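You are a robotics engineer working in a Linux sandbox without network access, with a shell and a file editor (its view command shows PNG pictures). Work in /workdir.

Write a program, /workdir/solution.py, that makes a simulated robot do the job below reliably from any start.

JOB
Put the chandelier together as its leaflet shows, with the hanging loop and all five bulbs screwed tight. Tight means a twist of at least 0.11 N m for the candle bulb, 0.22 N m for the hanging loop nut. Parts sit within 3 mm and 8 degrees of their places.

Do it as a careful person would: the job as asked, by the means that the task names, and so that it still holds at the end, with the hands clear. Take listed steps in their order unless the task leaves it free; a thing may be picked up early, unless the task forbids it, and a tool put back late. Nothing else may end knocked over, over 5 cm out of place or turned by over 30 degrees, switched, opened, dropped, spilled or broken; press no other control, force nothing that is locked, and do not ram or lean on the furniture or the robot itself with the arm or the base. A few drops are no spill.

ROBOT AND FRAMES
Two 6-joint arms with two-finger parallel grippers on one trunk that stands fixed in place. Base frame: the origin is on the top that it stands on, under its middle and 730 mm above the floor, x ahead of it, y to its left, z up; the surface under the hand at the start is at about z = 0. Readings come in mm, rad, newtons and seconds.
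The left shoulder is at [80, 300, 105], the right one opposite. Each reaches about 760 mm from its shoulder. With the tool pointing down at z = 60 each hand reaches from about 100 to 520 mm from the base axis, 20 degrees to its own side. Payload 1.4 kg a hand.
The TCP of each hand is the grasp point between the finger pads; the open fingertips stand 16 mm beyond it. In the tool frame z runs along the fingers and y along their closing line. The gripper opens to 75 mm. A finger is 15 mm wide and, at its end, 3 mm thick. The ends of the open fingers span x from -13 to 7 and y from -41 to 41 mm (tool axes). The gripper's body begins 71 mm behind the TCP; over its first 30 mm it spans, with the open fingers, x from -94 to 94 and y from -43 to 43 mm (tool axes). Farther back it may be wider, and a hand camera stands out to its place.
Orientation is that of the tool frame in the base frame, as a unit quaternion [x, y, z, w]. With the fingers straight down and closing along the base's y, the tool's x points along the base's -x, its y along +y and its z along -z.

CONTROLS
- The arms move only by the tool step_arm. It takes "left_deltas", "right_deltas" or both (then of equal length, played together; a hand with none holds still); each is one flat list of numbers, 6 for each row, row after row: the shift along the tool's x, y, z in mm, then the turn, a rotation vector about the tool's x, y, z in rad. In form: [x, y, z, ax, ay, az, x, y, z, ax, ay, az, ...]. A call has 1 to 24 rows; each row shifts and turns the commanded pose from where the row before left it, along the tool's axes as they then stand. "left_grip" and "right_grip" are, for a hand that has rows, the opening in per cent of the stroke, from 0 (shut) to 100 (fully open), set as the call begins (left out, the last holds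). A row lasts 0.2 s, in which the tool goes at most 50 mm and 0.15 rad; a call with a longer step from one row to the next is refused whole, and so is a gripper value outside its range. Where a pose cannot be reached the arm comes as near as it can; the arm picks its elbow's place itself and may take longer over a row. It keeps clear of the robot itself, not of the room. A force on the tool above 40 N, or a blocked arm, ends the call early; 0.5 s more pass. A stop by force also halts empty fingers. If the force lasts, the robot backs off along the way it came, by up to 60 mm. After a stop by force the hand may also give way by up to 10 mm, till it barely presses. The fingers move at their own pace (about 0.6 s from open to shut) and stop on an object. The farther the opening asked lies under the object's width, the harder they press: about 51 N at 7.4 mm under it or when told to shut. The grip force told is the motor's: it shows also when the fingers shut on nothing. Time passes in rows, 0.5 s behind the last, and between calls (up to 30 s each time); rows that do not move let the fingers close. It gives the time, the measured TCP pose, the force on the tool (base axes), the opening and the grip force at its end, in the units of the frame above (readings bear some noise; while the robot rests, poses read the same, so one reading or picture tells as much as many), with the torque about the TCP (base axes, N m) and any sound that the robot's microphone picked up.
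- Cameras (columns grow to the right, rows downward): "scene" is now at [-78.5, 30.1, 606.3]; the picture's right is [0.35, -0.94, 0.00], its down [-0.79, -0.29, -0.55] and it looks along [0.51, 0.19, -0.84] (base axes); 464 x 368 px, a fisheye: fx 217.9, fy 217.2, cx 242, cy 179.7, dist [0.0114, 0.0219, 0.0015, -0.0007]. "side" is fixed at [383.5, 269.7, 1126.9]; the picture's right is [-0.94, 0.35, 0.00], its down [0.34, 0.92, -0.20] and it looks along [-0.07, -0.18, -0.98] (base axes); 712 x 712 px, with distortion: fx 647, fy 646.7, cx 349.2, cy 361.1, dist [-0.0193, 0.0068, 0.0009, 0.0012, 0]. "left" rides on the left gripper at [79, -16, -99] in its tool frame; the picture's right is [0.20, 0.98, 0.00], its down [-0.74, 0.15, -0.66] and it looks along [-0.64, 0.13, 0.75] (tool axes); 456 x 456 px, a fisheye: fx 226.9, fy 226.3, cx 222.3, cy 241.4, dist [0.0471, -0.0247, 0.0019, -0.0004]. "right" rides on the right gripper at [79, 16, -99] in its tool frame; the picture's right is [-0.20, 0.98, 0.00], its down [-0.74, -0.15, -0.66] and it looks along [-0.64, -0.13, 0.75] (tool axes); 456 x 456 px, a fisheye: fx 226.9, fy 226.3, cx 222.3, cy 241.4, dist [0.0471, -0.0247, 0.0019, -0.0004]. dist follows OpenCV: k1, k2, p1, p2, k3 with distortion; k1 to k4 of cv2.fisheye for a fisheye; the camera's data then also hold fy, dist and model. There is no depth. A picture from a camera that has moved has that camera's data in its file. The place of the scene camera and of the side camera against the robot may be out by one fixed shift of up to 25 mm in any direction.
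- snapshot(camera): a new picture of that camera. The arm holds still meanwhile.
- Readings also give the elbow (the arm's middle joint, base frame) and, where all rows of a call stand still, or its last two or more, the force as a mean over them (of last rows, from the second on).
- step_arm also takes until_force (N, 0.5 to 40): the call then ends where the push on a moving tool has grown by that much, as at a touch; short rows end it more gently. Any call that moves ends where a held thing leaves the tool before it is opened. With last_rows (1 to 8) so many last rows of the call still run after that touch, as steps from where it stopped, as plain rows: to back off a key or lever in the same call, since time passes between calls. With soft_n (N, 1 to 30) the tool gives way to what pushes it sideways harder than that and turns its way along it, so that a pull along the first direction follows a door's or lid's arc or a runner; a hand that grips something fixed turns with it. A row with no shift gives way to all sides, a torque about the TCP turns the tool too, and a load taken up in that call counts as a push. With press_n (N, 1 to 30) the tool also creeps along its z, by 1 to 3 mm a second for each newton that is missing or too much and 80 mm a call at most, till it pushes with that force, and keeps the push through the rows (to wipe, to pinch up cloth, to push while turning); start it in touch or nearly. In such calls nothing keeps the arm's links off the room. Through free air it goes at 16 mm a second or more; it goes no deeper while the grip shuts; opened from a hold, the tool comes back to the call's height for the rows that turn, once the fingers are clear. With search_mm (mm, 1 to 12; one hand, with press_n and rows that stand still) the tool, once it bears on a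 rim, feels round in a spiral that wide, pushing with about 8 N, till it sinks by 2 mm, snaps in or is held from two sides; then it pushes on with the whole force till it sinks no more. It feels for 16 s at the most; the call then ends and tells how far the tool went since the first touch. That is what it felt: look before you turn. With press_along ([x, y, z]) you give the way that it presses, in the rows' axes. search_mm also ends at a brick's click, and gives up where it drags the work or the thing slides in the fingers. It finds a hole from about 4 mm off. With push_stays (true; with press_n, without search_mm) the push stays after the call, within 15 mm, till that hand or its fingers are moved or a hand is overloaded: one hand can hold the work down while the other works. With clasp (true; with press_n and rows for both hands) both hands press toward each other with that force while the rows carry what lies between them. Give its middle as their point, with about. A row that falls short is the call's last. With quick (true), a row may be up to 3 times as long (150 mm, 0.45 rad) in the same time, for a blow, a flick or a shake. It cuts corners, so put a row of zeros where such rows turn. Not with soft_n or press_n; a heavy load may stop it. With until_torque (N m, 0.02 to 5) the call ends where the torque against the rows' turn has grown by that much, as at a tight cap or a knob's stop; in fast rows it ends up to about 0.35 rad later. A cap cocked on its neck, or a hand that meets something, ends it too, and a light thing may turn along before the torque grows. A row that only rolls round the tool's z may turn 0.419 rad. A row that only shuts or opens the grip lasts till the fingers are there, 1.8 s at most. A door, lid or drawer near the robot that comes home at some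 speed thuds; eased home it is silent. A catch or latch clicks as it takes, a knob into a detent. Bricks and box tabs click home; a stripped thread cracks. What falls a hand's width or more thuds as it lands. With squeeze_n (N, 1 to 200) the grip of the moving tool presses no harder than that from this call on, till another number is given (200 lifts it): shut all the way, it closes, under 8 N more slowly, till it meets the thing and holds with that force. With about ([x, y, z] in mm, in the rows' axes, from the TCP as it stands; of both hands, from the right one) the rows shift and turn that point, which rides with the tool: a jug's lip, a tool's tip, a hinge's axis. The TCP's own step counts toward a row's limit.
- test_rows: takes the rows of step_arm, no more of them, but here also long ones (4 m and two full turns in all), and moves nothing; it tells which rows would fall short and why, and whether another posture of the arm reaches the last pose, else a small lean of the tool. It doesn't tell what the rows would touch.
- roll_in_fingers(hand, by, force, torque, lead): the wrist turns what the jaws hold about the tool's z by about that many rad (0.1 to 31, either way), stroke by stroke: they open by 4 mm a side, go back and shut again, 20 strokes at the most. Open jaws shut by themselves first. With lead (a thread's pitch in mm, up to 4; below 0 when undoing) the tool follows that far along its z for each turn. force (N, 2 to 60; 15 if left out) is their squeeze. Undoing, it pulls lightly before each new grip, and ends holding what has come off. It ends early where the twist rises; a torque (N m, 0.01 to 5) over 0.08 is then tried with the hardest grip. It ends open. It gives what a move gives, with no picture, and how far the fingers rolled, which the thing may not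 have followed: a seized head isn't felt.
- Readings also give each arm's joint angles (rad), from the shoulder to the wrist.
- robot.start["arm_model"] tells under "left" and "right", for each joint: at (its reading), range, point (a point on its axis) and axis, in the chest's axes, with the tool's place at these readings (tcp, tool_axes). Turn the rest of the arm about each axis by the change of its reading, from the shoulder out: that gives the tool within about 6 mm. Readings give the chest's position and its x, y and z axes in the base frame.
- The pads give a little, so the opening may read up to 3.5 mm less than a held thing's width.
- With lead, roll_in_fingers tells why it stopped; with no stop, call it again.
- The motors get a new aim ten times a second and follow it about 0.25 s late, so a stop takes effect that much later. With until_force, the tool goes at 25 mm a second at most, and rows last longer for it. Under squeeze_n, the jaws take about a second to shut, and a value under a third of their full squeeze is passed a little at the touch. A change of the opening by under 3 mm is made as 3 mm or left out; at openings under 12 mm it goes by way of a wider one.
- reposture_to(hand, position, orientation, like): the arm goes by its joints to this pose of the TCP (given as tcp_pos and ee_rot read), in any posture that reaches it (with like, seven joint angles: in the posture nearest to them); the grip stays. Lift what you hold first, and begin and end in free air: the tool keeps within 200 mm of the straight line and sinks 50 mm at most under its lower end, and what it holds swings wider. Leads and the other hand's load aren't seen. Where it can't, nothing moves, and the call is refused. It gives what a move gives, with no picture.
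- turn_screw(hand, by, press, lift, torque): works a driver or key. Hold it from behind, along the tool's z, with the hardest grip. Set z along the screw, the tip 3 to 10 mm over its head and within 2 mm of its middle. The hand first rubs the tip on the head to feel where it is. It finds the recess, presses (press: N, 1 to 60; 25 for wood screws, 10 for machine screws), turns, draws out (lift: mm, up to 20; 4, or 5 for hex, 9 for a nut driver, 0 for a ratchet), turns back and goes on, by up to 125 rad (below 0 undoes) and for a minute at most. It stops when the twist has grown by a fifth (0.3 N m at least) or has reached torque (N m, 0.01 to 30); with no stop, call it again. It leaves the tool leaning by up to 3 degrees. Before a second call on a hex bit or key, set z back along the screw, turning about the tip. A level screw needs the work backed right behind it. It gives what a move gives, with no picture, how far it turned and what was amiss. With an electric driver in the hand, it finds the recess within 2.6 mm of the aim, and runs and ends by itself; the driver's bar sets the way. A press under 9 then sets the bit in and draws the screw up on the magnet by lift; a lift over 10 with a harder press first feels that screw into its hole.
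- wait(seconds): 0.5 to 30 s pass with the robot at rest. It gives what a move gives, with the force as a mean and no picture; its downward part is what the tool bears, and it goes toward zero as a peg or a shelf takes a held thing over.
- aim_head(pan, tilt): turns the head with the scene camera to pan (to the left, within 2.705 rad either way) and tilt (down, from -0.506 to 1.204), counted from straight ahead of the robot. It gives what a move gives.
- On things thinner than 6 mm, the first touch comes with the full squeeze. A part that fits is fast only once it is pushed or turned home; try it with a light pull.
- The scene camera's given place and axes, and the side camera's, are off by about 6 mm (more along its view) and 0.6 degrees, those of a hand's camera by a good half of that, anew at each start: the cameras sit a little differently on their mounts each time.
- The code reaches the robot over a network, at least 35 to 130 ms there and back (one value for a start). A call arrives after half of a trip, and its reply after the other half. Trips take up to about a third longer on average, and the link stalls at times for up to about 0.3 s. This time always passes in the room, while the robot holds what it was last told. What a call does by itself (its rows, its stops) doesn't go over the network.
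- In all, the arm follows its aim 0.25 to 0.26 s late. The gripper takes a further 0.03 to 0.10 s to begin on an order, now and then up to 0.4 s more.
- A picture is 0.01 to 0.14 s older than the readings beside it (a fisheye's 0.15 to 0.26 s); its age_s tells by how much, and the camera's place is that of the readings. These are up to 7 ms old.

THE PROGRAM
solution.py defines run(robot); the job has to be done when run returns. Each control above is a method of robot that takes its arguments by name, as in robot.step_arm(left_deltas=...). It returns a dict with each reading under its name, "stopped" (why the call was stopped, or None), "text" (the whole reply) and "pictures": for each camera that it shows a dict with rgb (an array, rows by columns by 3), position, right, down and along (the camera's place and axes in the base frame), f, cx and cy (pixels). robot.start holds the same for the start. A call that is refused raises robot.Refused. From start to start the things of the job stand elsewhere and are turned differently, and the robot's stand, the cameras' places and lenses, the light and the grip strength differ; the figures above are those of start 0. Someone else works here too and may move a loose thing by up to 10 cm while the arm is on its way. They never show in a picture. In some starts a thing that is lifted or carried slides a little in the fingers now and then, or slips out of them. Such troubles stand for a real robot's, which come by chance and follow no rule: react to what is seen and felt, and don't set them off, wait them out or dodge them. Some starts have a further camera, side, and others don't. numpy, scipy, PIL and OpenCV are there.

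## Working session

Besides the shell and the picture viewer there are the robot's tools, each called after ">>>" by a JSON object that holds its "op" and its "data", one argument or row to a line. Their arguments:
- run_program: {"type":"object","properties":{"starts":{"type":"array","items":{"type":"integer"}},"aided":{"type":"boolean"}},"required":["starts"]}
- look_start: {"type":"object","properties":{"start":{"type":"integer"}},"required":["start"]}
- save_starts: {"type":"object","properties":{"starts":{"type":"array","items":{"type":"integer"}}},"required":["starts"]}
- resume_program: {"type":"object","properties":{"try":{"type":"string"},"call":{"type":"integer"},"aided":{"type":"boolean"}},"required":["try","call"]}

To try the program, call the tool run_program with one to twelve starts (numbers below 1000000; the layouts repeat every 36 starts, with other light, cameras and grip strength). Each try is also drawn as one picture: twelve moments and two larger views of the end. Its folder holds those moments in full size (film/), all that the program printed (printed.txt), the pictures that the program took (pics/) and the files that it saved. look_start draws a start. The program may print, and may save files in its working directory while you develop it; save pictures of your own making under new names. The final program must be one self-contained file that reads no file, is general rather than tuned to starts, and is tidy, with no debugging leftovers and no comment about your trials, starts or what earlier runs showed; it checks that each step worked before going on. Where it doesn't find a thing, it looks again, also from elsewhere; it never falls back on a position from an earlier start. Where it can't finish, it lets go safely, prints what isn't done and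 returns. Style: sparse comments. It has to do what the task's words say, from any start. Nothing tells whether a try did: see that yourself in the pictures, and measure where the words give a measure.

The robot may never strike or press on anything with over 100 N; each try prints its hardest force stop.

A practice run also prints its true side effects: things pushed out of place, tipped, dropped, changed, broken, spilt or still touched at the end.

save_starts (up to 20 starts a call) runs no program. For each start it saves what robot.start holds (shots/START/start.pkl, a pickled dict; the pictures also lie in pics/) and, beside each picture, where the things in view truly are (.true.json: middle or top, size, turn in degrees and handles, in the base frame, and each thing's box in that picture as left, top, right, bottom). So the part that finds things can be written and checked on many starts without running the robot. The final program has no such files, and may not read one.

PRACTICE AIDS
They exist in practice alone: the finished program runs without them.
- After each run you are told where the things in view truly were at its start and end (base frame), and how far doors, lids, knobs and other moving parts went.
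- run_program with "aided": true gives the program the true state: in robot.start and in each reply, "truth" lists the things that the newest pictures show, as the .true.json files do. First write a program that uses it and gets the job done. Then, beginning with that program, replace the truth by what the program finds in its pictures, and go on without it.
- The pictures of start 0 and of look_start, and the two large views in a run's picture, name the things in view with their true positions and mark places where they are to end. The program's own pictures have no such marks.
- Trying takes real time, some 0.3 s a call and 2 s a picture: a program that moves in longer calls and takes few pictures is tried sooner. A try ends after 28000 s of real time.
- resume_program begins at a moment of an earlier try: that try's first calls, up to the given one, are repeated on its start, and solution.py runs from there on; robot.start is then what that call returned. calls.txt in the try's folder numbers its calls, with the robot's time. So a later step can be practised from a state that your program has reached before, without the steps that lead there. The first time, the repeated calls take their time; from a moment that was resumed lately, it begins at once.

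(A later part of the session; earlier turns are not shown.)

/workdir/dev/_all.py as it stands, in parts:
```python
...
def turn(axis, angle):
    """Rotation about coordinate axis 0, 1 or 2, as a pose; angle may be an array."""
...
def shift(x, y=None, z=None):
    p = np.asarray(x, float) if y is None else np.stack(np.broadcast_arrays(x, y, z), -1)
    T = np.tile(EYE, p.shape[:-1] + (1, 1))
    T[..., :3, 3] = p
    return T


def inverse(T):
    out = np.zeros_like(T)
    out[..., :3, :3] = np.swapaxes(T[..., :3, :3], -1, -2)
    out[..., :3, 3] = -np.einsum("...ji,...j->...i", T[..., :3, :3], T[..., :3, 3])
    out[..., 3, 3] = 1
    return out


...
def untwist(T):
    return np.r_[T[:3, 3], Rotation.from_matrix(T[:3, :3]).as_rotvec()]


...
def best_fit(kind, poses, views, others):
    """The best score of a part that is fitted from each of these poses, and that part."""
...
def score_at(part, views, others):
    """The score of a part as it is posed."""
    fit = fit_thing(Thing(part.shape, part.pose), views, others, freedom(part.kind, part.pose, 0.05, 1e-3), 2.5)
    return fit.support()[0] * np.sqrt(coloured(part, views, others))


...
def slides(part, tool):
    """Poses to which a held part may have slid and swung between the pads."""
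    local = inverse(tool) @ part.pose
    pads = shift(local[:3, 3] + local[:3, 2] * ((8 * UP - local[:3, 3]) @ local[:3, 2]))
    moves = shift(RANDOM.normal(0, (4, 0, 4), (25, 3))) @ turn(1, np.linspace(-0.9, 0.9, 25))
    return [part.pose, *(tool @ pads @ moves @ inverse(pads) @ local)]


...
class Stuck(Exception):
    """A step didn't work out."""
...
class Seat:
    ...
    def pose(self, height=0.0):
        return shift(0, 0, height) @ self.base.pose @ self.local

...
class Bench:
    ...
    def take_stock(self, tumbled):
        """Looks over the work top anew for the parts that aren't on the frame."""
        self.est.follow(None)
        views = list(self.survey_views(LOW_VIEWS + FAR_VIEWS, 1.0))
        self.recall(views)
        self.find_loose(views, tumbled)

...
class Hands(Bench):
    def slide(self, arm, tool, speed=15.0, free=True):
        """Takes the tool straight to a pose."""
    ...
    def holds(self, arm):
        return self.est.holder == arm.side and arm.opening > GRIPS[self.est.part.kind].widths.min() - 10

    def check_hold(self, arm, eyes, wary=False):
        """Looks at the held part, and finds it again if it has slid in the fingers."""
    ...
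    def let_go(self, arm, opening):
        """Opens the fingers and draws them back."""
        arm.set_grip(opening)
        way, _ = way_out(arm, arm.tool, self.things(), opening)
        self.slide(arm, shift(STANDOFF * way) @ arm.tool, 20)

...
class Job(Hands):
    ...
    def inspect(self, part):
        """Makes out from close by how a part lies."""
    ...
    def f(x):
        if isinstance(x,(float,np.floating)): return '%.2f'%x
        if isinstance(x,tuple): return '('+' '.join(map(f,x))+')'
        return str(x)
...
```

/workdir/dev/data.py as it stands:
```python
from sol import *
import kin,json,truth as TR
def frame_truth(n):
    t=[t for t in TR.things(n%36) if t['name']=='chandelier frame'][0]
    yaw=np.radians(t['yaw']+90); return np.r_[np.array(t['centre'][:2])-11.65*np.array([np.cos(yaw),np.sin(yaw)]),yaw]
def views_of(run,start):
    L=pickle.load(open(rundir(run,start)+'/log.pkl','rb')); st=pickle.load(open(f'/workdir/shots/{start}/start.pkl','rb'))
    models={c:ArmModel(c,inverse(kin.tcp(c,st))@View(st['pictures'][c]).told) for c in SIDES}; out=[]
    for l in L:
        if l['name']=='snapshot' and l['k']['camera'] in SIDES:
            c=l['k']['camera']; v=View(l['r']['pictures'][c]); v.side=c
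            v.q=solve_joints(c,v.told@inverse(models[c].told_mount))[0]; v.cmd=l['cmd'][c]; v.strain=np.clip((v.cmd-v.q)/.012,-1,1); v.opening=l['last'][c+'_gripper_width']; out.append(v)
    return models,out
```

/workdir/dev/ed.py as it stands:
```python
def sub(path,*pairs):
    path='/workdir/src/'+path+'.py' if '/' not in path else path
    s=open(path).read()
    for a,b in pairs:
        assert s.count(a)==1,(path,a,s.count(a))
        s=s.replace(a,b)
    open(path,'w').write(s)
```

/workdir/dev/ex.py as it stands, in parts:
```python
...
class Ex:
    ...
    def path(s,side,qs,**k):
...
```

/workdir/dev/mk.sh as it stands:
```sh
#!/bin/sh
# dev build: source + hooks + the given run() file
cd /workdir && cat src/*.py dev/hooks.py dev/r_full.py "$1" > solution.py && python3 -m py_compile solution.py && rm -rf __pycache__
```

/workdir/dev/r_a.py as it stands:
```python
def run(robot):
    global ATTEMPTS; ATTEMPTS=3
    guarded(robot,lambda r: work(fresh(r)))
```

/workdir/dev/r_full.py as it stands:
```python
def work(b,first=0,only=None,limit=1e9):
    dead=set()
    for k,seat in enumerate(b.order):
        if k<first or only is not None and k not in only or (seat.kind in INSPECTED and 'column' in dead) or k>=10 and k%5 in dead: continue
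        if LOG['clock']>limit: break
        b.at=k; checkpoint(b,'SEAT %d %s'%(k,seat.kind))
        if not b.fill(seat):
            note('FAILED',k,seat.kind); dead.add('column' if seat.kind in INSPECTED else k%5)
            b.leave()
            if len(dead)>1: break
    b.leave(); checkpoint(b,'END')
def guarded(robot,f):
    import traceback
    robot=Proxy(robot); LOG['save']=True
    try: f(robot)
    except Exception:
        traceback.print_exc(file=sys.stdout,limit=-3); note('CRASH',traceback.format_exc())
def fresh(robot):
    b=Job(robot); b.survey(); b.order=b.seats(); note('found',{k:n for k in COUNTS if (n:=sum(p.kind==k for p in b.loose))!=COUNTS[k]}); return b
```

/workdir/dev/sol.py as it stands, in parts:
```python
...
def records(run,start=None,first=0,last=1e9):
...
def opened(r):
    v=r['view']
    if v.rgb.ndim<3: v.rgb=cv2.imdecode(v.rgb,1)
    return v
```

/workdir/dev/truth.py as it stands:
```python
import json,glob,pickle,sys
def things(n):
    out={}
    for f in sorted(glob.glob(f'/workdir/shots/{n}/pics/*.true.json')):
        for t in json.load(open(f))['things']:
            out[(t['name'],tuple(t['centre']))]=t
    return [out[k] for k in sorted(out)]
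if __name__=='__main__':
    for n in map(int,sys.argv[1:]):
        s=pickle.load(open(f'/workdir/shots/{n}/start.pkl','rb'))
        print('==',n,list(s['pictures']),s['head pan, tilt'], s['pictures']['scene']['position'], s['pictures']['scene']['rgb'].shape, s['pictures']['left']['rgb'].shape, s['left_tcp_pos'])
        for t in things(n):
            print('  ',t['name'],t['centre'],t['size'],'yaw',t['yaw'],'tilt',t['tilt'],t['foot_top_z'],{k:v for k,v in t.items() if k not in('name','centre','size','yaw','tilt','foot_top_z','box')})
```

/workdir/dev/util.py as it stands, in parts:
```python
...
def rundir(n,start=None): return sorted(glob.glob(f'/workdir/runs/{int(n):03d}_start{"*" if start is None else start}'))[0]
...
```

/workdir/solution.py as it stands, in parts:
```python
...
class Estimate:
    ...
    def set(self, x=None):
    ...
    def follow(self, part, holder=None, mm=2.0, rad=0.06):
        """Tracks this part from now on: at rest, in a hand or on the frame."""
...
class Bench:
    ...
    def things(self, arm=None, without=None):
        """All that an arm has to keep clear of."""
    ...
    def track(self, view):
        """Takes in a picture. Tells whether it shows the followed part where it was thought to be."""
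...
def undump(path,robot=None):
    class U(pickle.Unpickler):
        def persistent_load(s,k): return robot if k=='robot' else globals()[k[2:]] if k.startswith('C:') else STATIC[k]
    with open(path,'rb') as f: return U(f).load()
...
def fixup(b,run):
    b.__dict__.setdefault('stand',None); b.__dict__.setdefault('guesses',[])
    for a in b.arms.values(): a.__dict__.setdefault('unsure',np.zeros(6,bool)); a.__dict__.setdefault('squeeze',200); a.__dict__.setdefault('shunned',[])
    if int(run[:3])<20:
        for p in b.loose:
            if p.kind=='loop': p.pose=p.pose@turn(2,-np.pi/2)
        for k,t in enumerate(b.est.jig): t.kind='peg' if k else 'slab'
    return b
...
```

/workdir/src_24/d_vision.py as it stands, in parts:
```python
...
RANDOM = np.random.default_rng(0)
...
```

View /workdir/view/a.png

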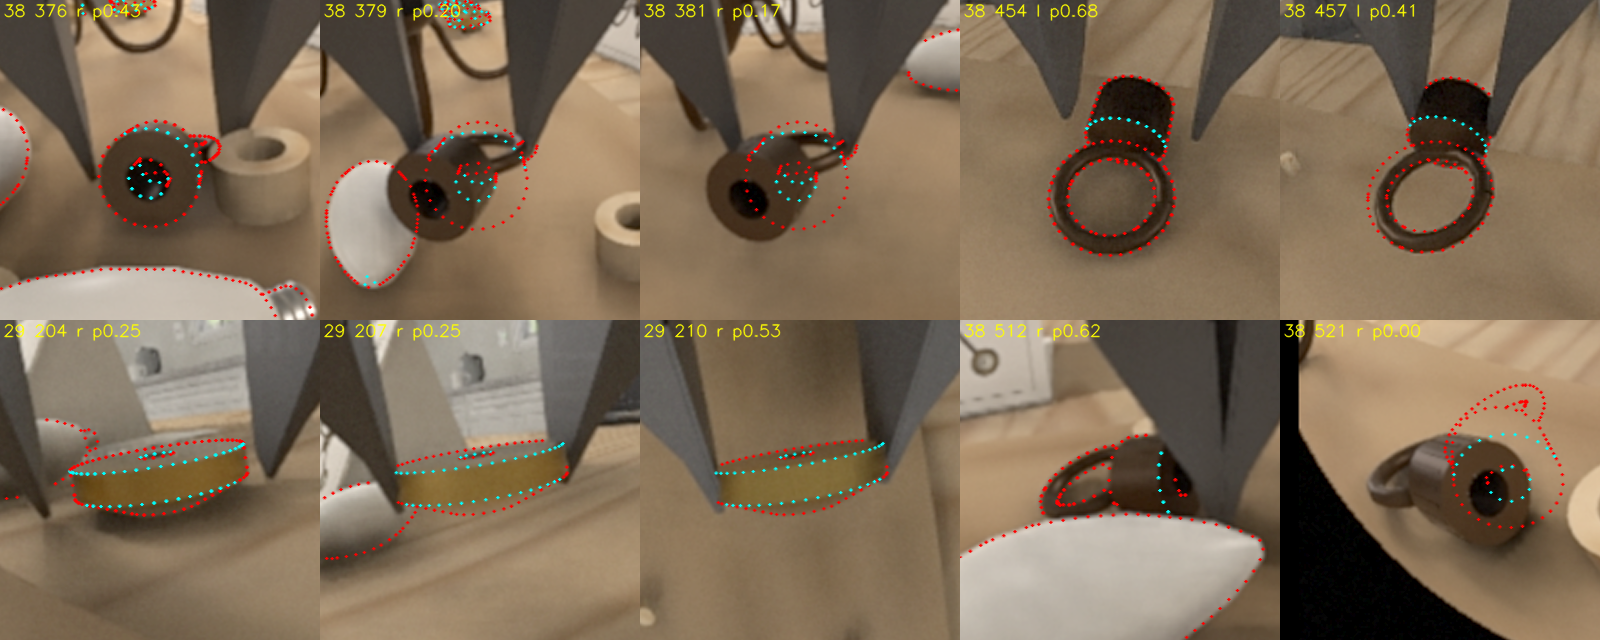

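```bash
cd /workdir && python3 - <<'E'
import sys; sys.path.insert(0,'dev')
from ed import sub
sub('j_hands',
('''"""Looks at the held part, and finds it again if it has slid in the fingers."""''','''"""Looks at the held part, and finds it again if it has slid in the fingers. Tells whether it was made out."""'''),
('''        if not any(seen) or not self.holds(arm):
            raise Stuck(f"the {part.kind} has slipped")
''','''        if not self.holds(arm):
            raise Stuck(f"the {part.kind} has slipped out")
        return any(seen)
'''),
('''            self.check_hold(arm, eyes, count % 10 == 0 and len(eyes) > 1)
''','''            if not self.check_hold(arm, eyes, count % 10 == 0 and len(eyes) > 1) and seat.depth:
                if not self.check_hold(arm, eyes):
                    raise Stuck("it can't be made out in the fingers")
'''),
('''        part.pose = shift(0.85 * pick.push) @ part.pose
        self.slide(arm, shift(-0.2 * pick.push) @ arm.tool, 8, False)
        self.let_go(arm, 1)
''','''        part.pose = shift(0.85 * pick.push) @ part.pose
        self.slide(arm, shift(-0.2 * pick.push) @ arm.tool, 8, False)
        self.let_go(arm, 1)
        self.take_stock(True)
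'''))
sub('l_job',('''            else:
                self.inspect(pick.part)
''',''),('ATTEMPTS = 5','ATTEMPTS = 8'),('2 * max(attempt - 1, 0)','np.clip(attempt - 1, 0, 2) * 2'))
sub('f_search',
('''    moves = shift(RANDOM.normal(0, (4, 0, 4), (25, 3))) @ turn(1, np.linspace(-0.9, 0.9, 25))
''','''    moves = shift(RANDOM.normal(0, (4, 0, 4), (25, 3))) @ turn(1, np.linspace(-0.9, 0.9, 25))
    if part.kind == "loop":
        moves = np.array([*moves, *map(twist, RANDOM.normal(0, (2, 0, 2, 0.3, 0.2, 0.3), (25, 6)))])
'''))
E
cat > dev/t67.py <<'E'
from rep import *
for run,s,n in ((25,38,379),(25,38,381),(25,38,457)):
    r=records(run,s,n,n)[0]; views=[opened(r)]; part=r['part']; tool=r['view'].blockers[2].pose; o=[r['frame']]
    for k in range(3):
        t=time.time(); s0=score_at(part,views,o); sc,f=best_fit(part.kind,slides(part,tool),views,o)
        print(n,'%.2f %.2f'%(s0,sc),untwist(inverse(tool)@f.pose@inverse(part.pose)@tool),'%.1fs'%(time.time()-t))
E
python3 dev/t67.py; cat src/d_vision.py
```

```text
379 0.14 0.39 [ 1.45  4.63 -0.32  0.19 -0.11  0.24] 10.6s
379 0.14 0.39 [ 1.43  4.66 -0.27  0.19 -0.11  0.23] 10.1s
379 0.14 0.38 [ 1.55  4.54 -0.46  0.2  -0.11  0.24] 8.1s
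381 0.13 0.48 [ 1.58  4.5  -0.85  0.19 -0.12  0.25] 8.6s
381 0.13 0.48 [ 1.53  4.51 -0.75  0.19 -0.12  0.25] 7.7s
381 0.13 0.47 [ 1.59  4.48 -0.86  0.2  -0.12  0.25] 6.1s
457 0.31 0.55 [ 0.28  3.5   0.16  0.22  0.   -0.05] 7.6s
457 0.31 0.55 [ 0.27  3.51  0.18  0.22  0.   -0.05] 7.2s
457 0.31 0.55 [ 0.28  3.51  0.16  0.22  0.   -0.05] 5.4s
# ---------------------------------------------------------------- pictures and edges

LENS_RADIUS = 256
LINEAR = ((np.arange(256) / 255) ** 2.2).astype(np.float32)
RANDOM = np.random.default_rng(0)

# Per finish: mean and spread of warmth, tint and lightness, relative to the wood of the work top.
COLOURS = np.float32([
    [-0.6, -0.11, -2.6, 0.45, 0.09, 0.6], [-1.2, -0.04, -2.6, 0.3, 0.06, 0.55], [-0.85, -0.01, -0.5, 0.25, 0.04, 0.7],
    [0.85, 0.23, -1.1, 0.38, 0.1, 0.8], [-0.54, 0.05, 0.1, 0.16, 0.03, 1.0], [-0.88, 0.02, 1.1, 0.1, 0.025, 0.6],
    [0.4, -0.15, -1.3, 0.22, 0.045, 0.6], [-0.8, 0.42, -0.1, 0.15, 0.07, 0.75], [-0.19, 0.03, 0.5, 0.14, 0.03, 0.75],
    [0, 0, -0.1, 0.135, 0.03, 0.7], [-1.33, 0, -1.7, 0.2, 0.04, 0.6], [-0.95, 0.01, 1.2, 0.22, 0.04, 0.6],
    [-0.3, 0, -2.8, 0.5, 0.15, 0.7], [0.2, 0.18, 1.4, 0.5, 0.08, 0.6]])
COMMON = np.float32([1, 1, 0.3, 1, 1, 1, 1, 1, 1, 8, 1, 0.01])
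USUAL_WOOD = np.float32([1.0, 0.01, -2.0])


def hues(linear):
    return np.log(linear + np.float32(0.003)) @ np.float32([[1, -0.6, 0], [0.12, 1, 1], [-1, -0.4, 0]])


def misfit_of(colour, finish, shade=1.0):
    """Squared distance of colours from a finish, in units of its spread; being too dark counts by shade."""
    gap = (colour - COLOURS[finish, ..., :3]) / COLOURS[finish, ..., 3:]
    return gap[..., 0] ** 2 + gap[..., 1] ** 2 + np.maximum(gap[..., 2], -shade * gap[..., 2]) ** 2


class View:
    """A fisheye picture and the pose of its camera (x right, y down, z ahead)."""

    def __init__(self, picture, pose=None):
        self.rgb = np.ascontiguousarray(picture["rgb"])
        self.focal = np.array([picture["f"], picture.get("fy", picture["f"])])
        self.middle = np.array([picture["cx"], picture["cy"]])
        self.bend = np.r_[1, picture.get("dist", [0] * 4)[:4]][::-1]
        u, _, v = np.linalg.svd(np.stack([picture[k] for k in ("right", "down", "along")], 1))
        self.told = shift(picture["position"])
        self.told[:3, :3] = u @ v
        self.pose = self.told if pose is None else pose
        self.blockers, self.wood = [], USUAL_WOOD

    @property
    def eye(self):
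        return self.pose[:3, 3]

    def project(self, points):
        p = (points - self.eye) @ self.pose[:3, :3]
        r = np.hypot(p[..., 0], p[..., 1]) + 1e-9
        theta = np.minimum(np.arctan2(r, p[..., 2]), 1.6)
        return self.middle + self.focal * p[..., :2] * (theta * np.polyval(self.bend, theta ** 2) / r)[..., None]

    def rays(self, pixels):
        p = (np.asarray(pixels, float) - self.middle) / self.focal
        r = norm(p, axis=-1)
        theta = r
        for _ in range(8):
            theta = r / np.polyval(self.bend, theta ** 2)
        local = np.concatenate([unit(p) * np.sin(theta)[..., None], np.cos(theta)[..., None]], -1)
        return local @ self.pose[:3, :3].T

    def shows(self, pixels, margin=4):
        size = np.array(self.rgb.shape[1::-1])
        return ((pixels > margin) & (pixels < size - 1 - margin)).all(-1) & (
            norm(pixels - self.middle, axis=-1) < LENS_RADIUS - margin)

    def sees(self, points, others=()):
        seen = self.shows(self.project(points))
        for other in (*self.blockers, *others):
            if seen.any():
                seen[seen] = ~other.hides(points[seen], self.eye, -0.5)
        return seen

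    def sample(self, pixels):
        """Linear light at these pixels."""
        flat = pixels.reshape(len(pixels), -1, 2).astype(np.float32)
        out = cv2.remap(cv2.LUT(self.rgb, LINEAR), flat, None, cv2.INTER_LINEAR, borderMode=cv2.BORDER_REPLICATE)
        return out.reshape(pixels.shape[:-1] + (3,))

    def wood_colour(self):
        """The colour of the work top, if enough of it shows."""
        spots = np.mgrid[200:520:18, -300:380:18, 6:7].reshape(3, -1).T.astype(float)
        spots = spots[self.sees(spots) & (norm(spots - self.eye, axis=1) < 600)]
        if len(spots) < 100:
            return None
        colours = hues(self.sample(self.project(spots)))
        return np.median(colours[colours[:, 0] >= np.percentile(colours[:, 0], 20)], 0)

    @cached_property
    def chances(self):
        """For each finish, how likely each pixel is to show it (0 to 255)."""
        light = cv2.GaussianBlur(cv2.LUT(self.rgb, LINEAR), (0, 0), 0.8)
        colour = hues(light) - self.wood
        odds = np.array([COMMON[f] / COLOURS[f, 3:].prod() * (1 + misfit_of(colour, f) / 10) ** -6.5
                         for f in range(SHADE)])
        chances = odds / (odds.sum(0) + 0.1)
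        white = (light.max(-1) > 0.9) * chances[[CREAM, GLASS, PAPER]].sum(0)
        chances[[CREAM, GLASS]] = np.maximum(chances[[CREAM, GLASS]], 0.8 * white)
        return (255 * chances).astype(np.uint8)

    def chance(self, finishes):
        return self.chances[list(finishes)].sum(0, dtype=np.float32) / 255


def outline_in(view, thing, others=(), spacing=3.0):
    """The visible edges of thing in view, in world axes."""
    eye = view.eye
    step = max(spacing * norm(thing.centre - eye) / view.focal[0], 0.8)
    p, n, crease, finish = thing.shape.outline(apply(inverse(thing.pose), eye), step)
    p, n = apply(thing.pose, p), n @ thing.pose[:3, :3].T
    keep = np.flatnonzero(view.sees(p, [o for o in others if o is not thing]))
    keep = keep[~thing.hides(p[keep], eye)]
    return p[keep], n[keep], crease[keep], finish[keep]


class Edges:
    """Edge strength across a thing's predicted outline, at offsets of up to reach pixels."""

    def __init__(self, view, thing, reach, others=(), spacing=3.0):
        self.view, self.thing = view, thing
        self.points, self.normals, self.crease, self.finish = outline_in(view, thing, others, spacing)
        self.scale = norm(self.points - view.eye, axis=1) / view.focal[0]
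        reach = np.ceil(reach * 2) / 2
        self.offsets = np.arange(-reach, reach + 0.1, 0.5)
        self.count = len(self.points)
        if not self.count:
            self.strength = self.places = np.zeros((0, len(self.offsets)))
            return
        base = view.project(self.points)
        across = view.project(self.points + self.normals * self.scale[:, None]) - base
        lengthwise = unit(across[:, ::-1] * [1, -1])
        steps = np.arange(-reach - 2.5, reach + 2.6, 0.5)
        pixels = base[:, None] + steps[:, None] * across[:, None]
        light = view.sample(pixels[:, :, None] + np.array([-1, 0, 1])[:, None] * lengthwise[:, None, None]).mean(2)
        size = norm(light[:, 6:-2] - light[:, 2:-6], axis=-1)
        before, at, after = size[:, :-2], size[:, 1:-1], size[:, 2:]
        peak = (at >= before) & (at > after)
        self.places = self.offsets + np.clip(0.25 * (before - after) / (before - 2 * at + after - 1e-9), -0.3, 0.3)
        contrast = at / (0.004 + 0.22 * np.maximum(light[:, 3:-7], light[:, 7:-3]).mean(-1))
        colour = hues(light) - view.wood
        misfit = misfit_of(colour, self.finish[:, None], 0.4)
        shaded = np.isin(self.finish, (BRASS, WALNUT, GREEN, STEEL, GLASS, CREAM))
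        misfit[shaded] = np.minimum(misfit[shaded], 3 + misfit_of(colour[shaded], SHADE, 0.4))
        shiny = self.finish == BRASS
        misfit[shiny] = np.minimum(misfit[shiny], 2 + misfit_of(colour[shiny], GLARE))
        inner, outer = misfit[:, 1:-9], misfit[:, 9:-1]
        likely = 1 / (1 + (inner / 12) ** 2) / (1 + np.clip(inner - outer, 0, 20) / 3)
        likely[self.crease] = 0.4
        self.strength = peak * contrast ** 2 / (1 + contrast ** 2) * likely * view.shows(pixels[:, 5:-5], 2)

    def rates(self, pivot):
        """Pixels of offset for a shift of the thing and a turn of it about pivot."""
        return np.c_[self.normals, np.cross(self.points - pivot, self.normals)] / self.scale[:, None]

    def score(self, moved, blur):
        """Summed strength for each row of predicted offsets."""
        table = np.pad(self.strength, ((0, 0), (1, 1))).astype(np.float32)
        sharp = table.copy()
        for k in range(1, min(int(5 * blur), len(self.offsets))):
            fade = np.float32(np.exp(-0.5 * (k / 2 / blur) ** 2))
            np.maximum(table[:, k:], fade * sharp[:, :-k], out=table[:, k:])
            np.maximum(table[:, :-k], fade * sharp[:, k:], out=table[:, :-k])
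        table[:, [0, -1]] = 0
        k = np.clip((moved - self.offsets[0]) * 2 + 1.5, 0, table.shape[1] - 1).astype(int)
        return table[np.arange(self.count), k].sum(-1)

    def match(self, moved, width):
        """For predicted offsets, the misfit of the likeliest edge and its weight."""
        misfit = self.places - moved[:, None]
        weight = self.strength / (1 + (misfit / width) ** 2) ** 2
        pick = np.arange(self.count), weight.argmax(1)
        return misfit[pick], weight[pick]


class Fit:
    """Fits unknowns with prior covariance cov to edges, from coarse to fine.

    terms_at(x, reach, spacing) gives pairs of Edges and their pixel rates per unknown.
    """

    def __init__(self, terms_at, cov, reach, trust=1.0):
        self.prior, self.trust = np.linalg.inv(cov), trust
        self.x, self.info = np.zeros(len(cov)), self.prior
        while True:
            self.terms = [t for t in terms_at(self.x, reach, 3.0 if reach < 5 else 4.5) if t[0].count]
            starts = self.guesses(cov, reach) if reach > 3.5 and self.terms else [np.zeros(len(cov))]
            widths = np.geomspace(np.clip(reach / 3, 1.2, 2.5), 1.0, 6)
            _, step, self.info = max((self.descend(s, widths) for s in starts), key=lambda r: r[0])
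            self.x = self.x + step
            if reach <= 2.5:
                break
            reach = 2.5 if reach < 8 else 4.0
            cov = np.linalg.inv(self.prior + (self.info - self.prior) / 500)
        self.weights = [edges.match(rates @ step, 1.0)[1] for edges, rates in self.terms]

    def guesses(self, cov, reach):
        steps = RANDOM.standard_normal((int(12 * reach ** 2), len(cov))) @ np.linalg.cholesky(cov).T
        steps[0] = 0
        score = sum(edges.score(steps @ rates.T, max(reach / 5, 1)) for edges, rates in self.terms)
        return [steps[0], *steps[np.argsort(-score)[:4]]]

    def descend(self, step, widths):
        for width in widths:
            info, pull, total = self.prior.copy(), -self.prior @ self.x, 0
            for edges, rates in self.terms:
                moved = rates @ step
                misfit, weight = edges.match(moved, width)
                weighted = rates.T * weight * self.trust
                info += weighted @ rates
                pull += weighted @ (misfit + moved)
                total += weight.sum()
            step = np.linalg.solve(info, pull)
        return total - 0.5 * (self.x + step) @ self.prior @ (self.x + step), step, info

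    def support(self, shape=None, view=None):
        """The share of the visible outline that lies on edges, and its number of points."""
        found = [w[~e.crease] for (e, _), w in zip(self.terms, self.weights)
                 if shape in (None, e.thing.shape) and view in (None, e.view)]
        found = np.concatenate(found + [[]])
        return found.sum() / max(len(found), 1), len(found)
```

```bash
cd /workdir && grep -h "checkpoint END" runs/022_*/log.txt; for d in runs/022_start2[67]; do grep -c snapshot $d/calls.txt; stat -c '%y %n' $d/solution.py $d/log.txt $(ls -tr $d/ck_*.pkl | head -1); done; cat > dev/t68.py <<'E'
from rep import *
import cProfile,pstats
R=records(24,47,246,330)
b=fixup(undump(rundir(24,47)+'/ck_299.pkl'),'024')
def f():
    for r in R:
        v=opened(r); arm=b.arms[v.side]; arm.q,arm.strain,arm.opening=v.state; b.est.follow(None); b.est.set(r['x']*(np.arange(84)<78))
        if r['part']: b.est.follow(r['part'],None,1,.03)
        b.track(v)
def g():
    r=[r for r in R if r['n']==280][0]; part=r['part']; views=[opened(x) for x in R if x['n'] in(279,280)][:2]
    best_fit(part.kind,slides(part,r['view'].blockers[2].pose),views,b.things())
for h in 'fg':
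    t=time.time(); eval(h+'()'); print(len(R),time.time()-t)
    cProfile.run(h+'()','/tmp/p'); import io; s=io.StringIO(); pstats.Stats('/tmp/p',stream=s).sort_stats('cumtime').print_stats(22); print('\n'.join(l[:46]+l[46:].split('/')[-1] for l in s.getvalue().splitlines()[10:] if l))
E
python3 dev/t68.py; rm -f log.txt
```

```text
[1678 2662s] checkpoint END cpu 389
[1593 2412s] checkpoint END cpu 314
[1649 2647s] checkpoint END cpu 348
[1220 1904s] checkpoint END cpu 238
[1748 2876s] checkpoint END cpu 423
[695 1051s] checkpoint END cpu 186
[1945 2997s] checkpoint END cpu 413
[1652 2619s] checkpoint END cpu 349
770
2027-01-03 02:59:43.944348331 +0000 runs/022_start26/solution.py
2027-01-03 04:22:48.128537560 +0000 runs/022_start26/log.txt
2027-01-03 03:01:45.617562678 +0000 runs/022_start26/ck_46.pkl
744
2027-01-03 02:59:35.152330345 +0000 runs/022_start27/solution.py
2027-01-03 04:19:03.475629084 +0000 runs/022_start27/log.txt
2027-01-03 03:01:55.699459943 +0000 runs/022_start27/ck_54.pkl
47 26.992372512817383
        1    0.004    0.004   27.153   27.153 t68.py:5(f)
       47    0.002    0.000   27.120    0.577 _all.py:1714(track)
       54    0.024    0.000   26.838    0.497 _all.py:911(trial)
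       54    0.013    0.000   21.779    0.403 _all.py:668(__init__)
      165    0.002    0.000   21.654    0.131 _all.py:915(terms_at)
      165    0.055    0.000   21.560    0.131 _all.py:893(terms)
      487    0.465    0.001   20.229    0.042 _all.py:606(__init__)
      487    0.054    0.000   18.152    0.037 _all.py:592(outline_in)
    18416    1.778    0.000   11.994    0.001 _all.py:375(hides)
     3294    0.260    0.000    8.783    0.003 _all.py:372(distance)
2203/1794    0.412    0.000    8.246    0.005 _all.py:332(distance)
      491    0.358    0.001    7.342    0.015 _all.py:554(sees)
  495/330    0.139    0.000    5.255    0.016 _all.py:339(outline)
     5272    1.037    0.000    4.299    0.001 _all.py:228(outline)
     6924    1.057    0.000    3.819    0.001 _all.py:225(distance)
     1999    0.006    0.000    3.730    0.002 {built-in method builtins.max}
      450    0.002    0.000    3.724    0.008 _all.py:675(<genexpr>)
      339    2.763    0.008    3.721    0.011 _all.py:689(descend)
     7387    2.467    0.000    3.016    0.000 _all.py:191(__call__)
    50355    2.456    0.000    2.501    0.000 _all.py:60(apply)
47 9.034043073654175
        1    0.000    0.000    9.465    9.465 t68.py:10(g)
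        1    0.003    0.003    9.464    9.464 _all.py:1139(best_fit)
       52    0.001    0.000    7.706    0.148 _all.py:1063(fit_thing)
       52    0.012    0.000    7.687    0.148 _all.py:668(__init__)
      312    0.263    0.001    7.334    0.024 _all.py:554(sees)
      104    0.005    0.000    7.087    0.068 _all.py:1066(terms_at)
    17721    1.501    0.000    7.066    0.000 _all.py:375(hides)
      208    0.148    0.001    6.990    0.034 _all.py:606(__init__)
      208    0.031    0.000    6.242    0.030 _all.py:592(outline_in)
     2506    0.202    0.000    4.355    0.002 _all.py:372(distance)
1934/1633    0.150    0.000    3.787    0.002 _all.py:332(distance)
     3840    0.716    0.000    2.132    0.001 _all.py:301(distance)
    87113    1.993    0.000    1.993    0.000 {method 'reduce' of 'numpy.ufunc' objects}
     3840    0.017    0.000    1.416    0.000 {method 'max' of 'numpy.ndarray' objects}
     3840    0.006    0.000    1.398    0.000 _methods.py:41(_amax)
       26    0.004    0.000    1.226    0.047 _all.py:1076(coloured)
    24537    0.927    0.000    0.944    0.000 _all.py:60(apply)
      443    0.002    0.000    0.862    0.002 {built-in method builtins.max}
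     2233    0.185    0.000    0.768    0.000 _all.py:225(distance)
     2534    0.470    0.000    0.644    0.000 _all.py:191(__call__)
```

```bash
cd /workdir && sed -i 's/ATTEMPTS=3/ATTEMPTS=4/' dev/r_a.py && sh dev/mk.sh dev/r_a.py && df -h /workdir | tail -1 && du -sh runs
```

```text
/dev/vda        252G  4.1G   78G   6% /
2.4G	runs
```

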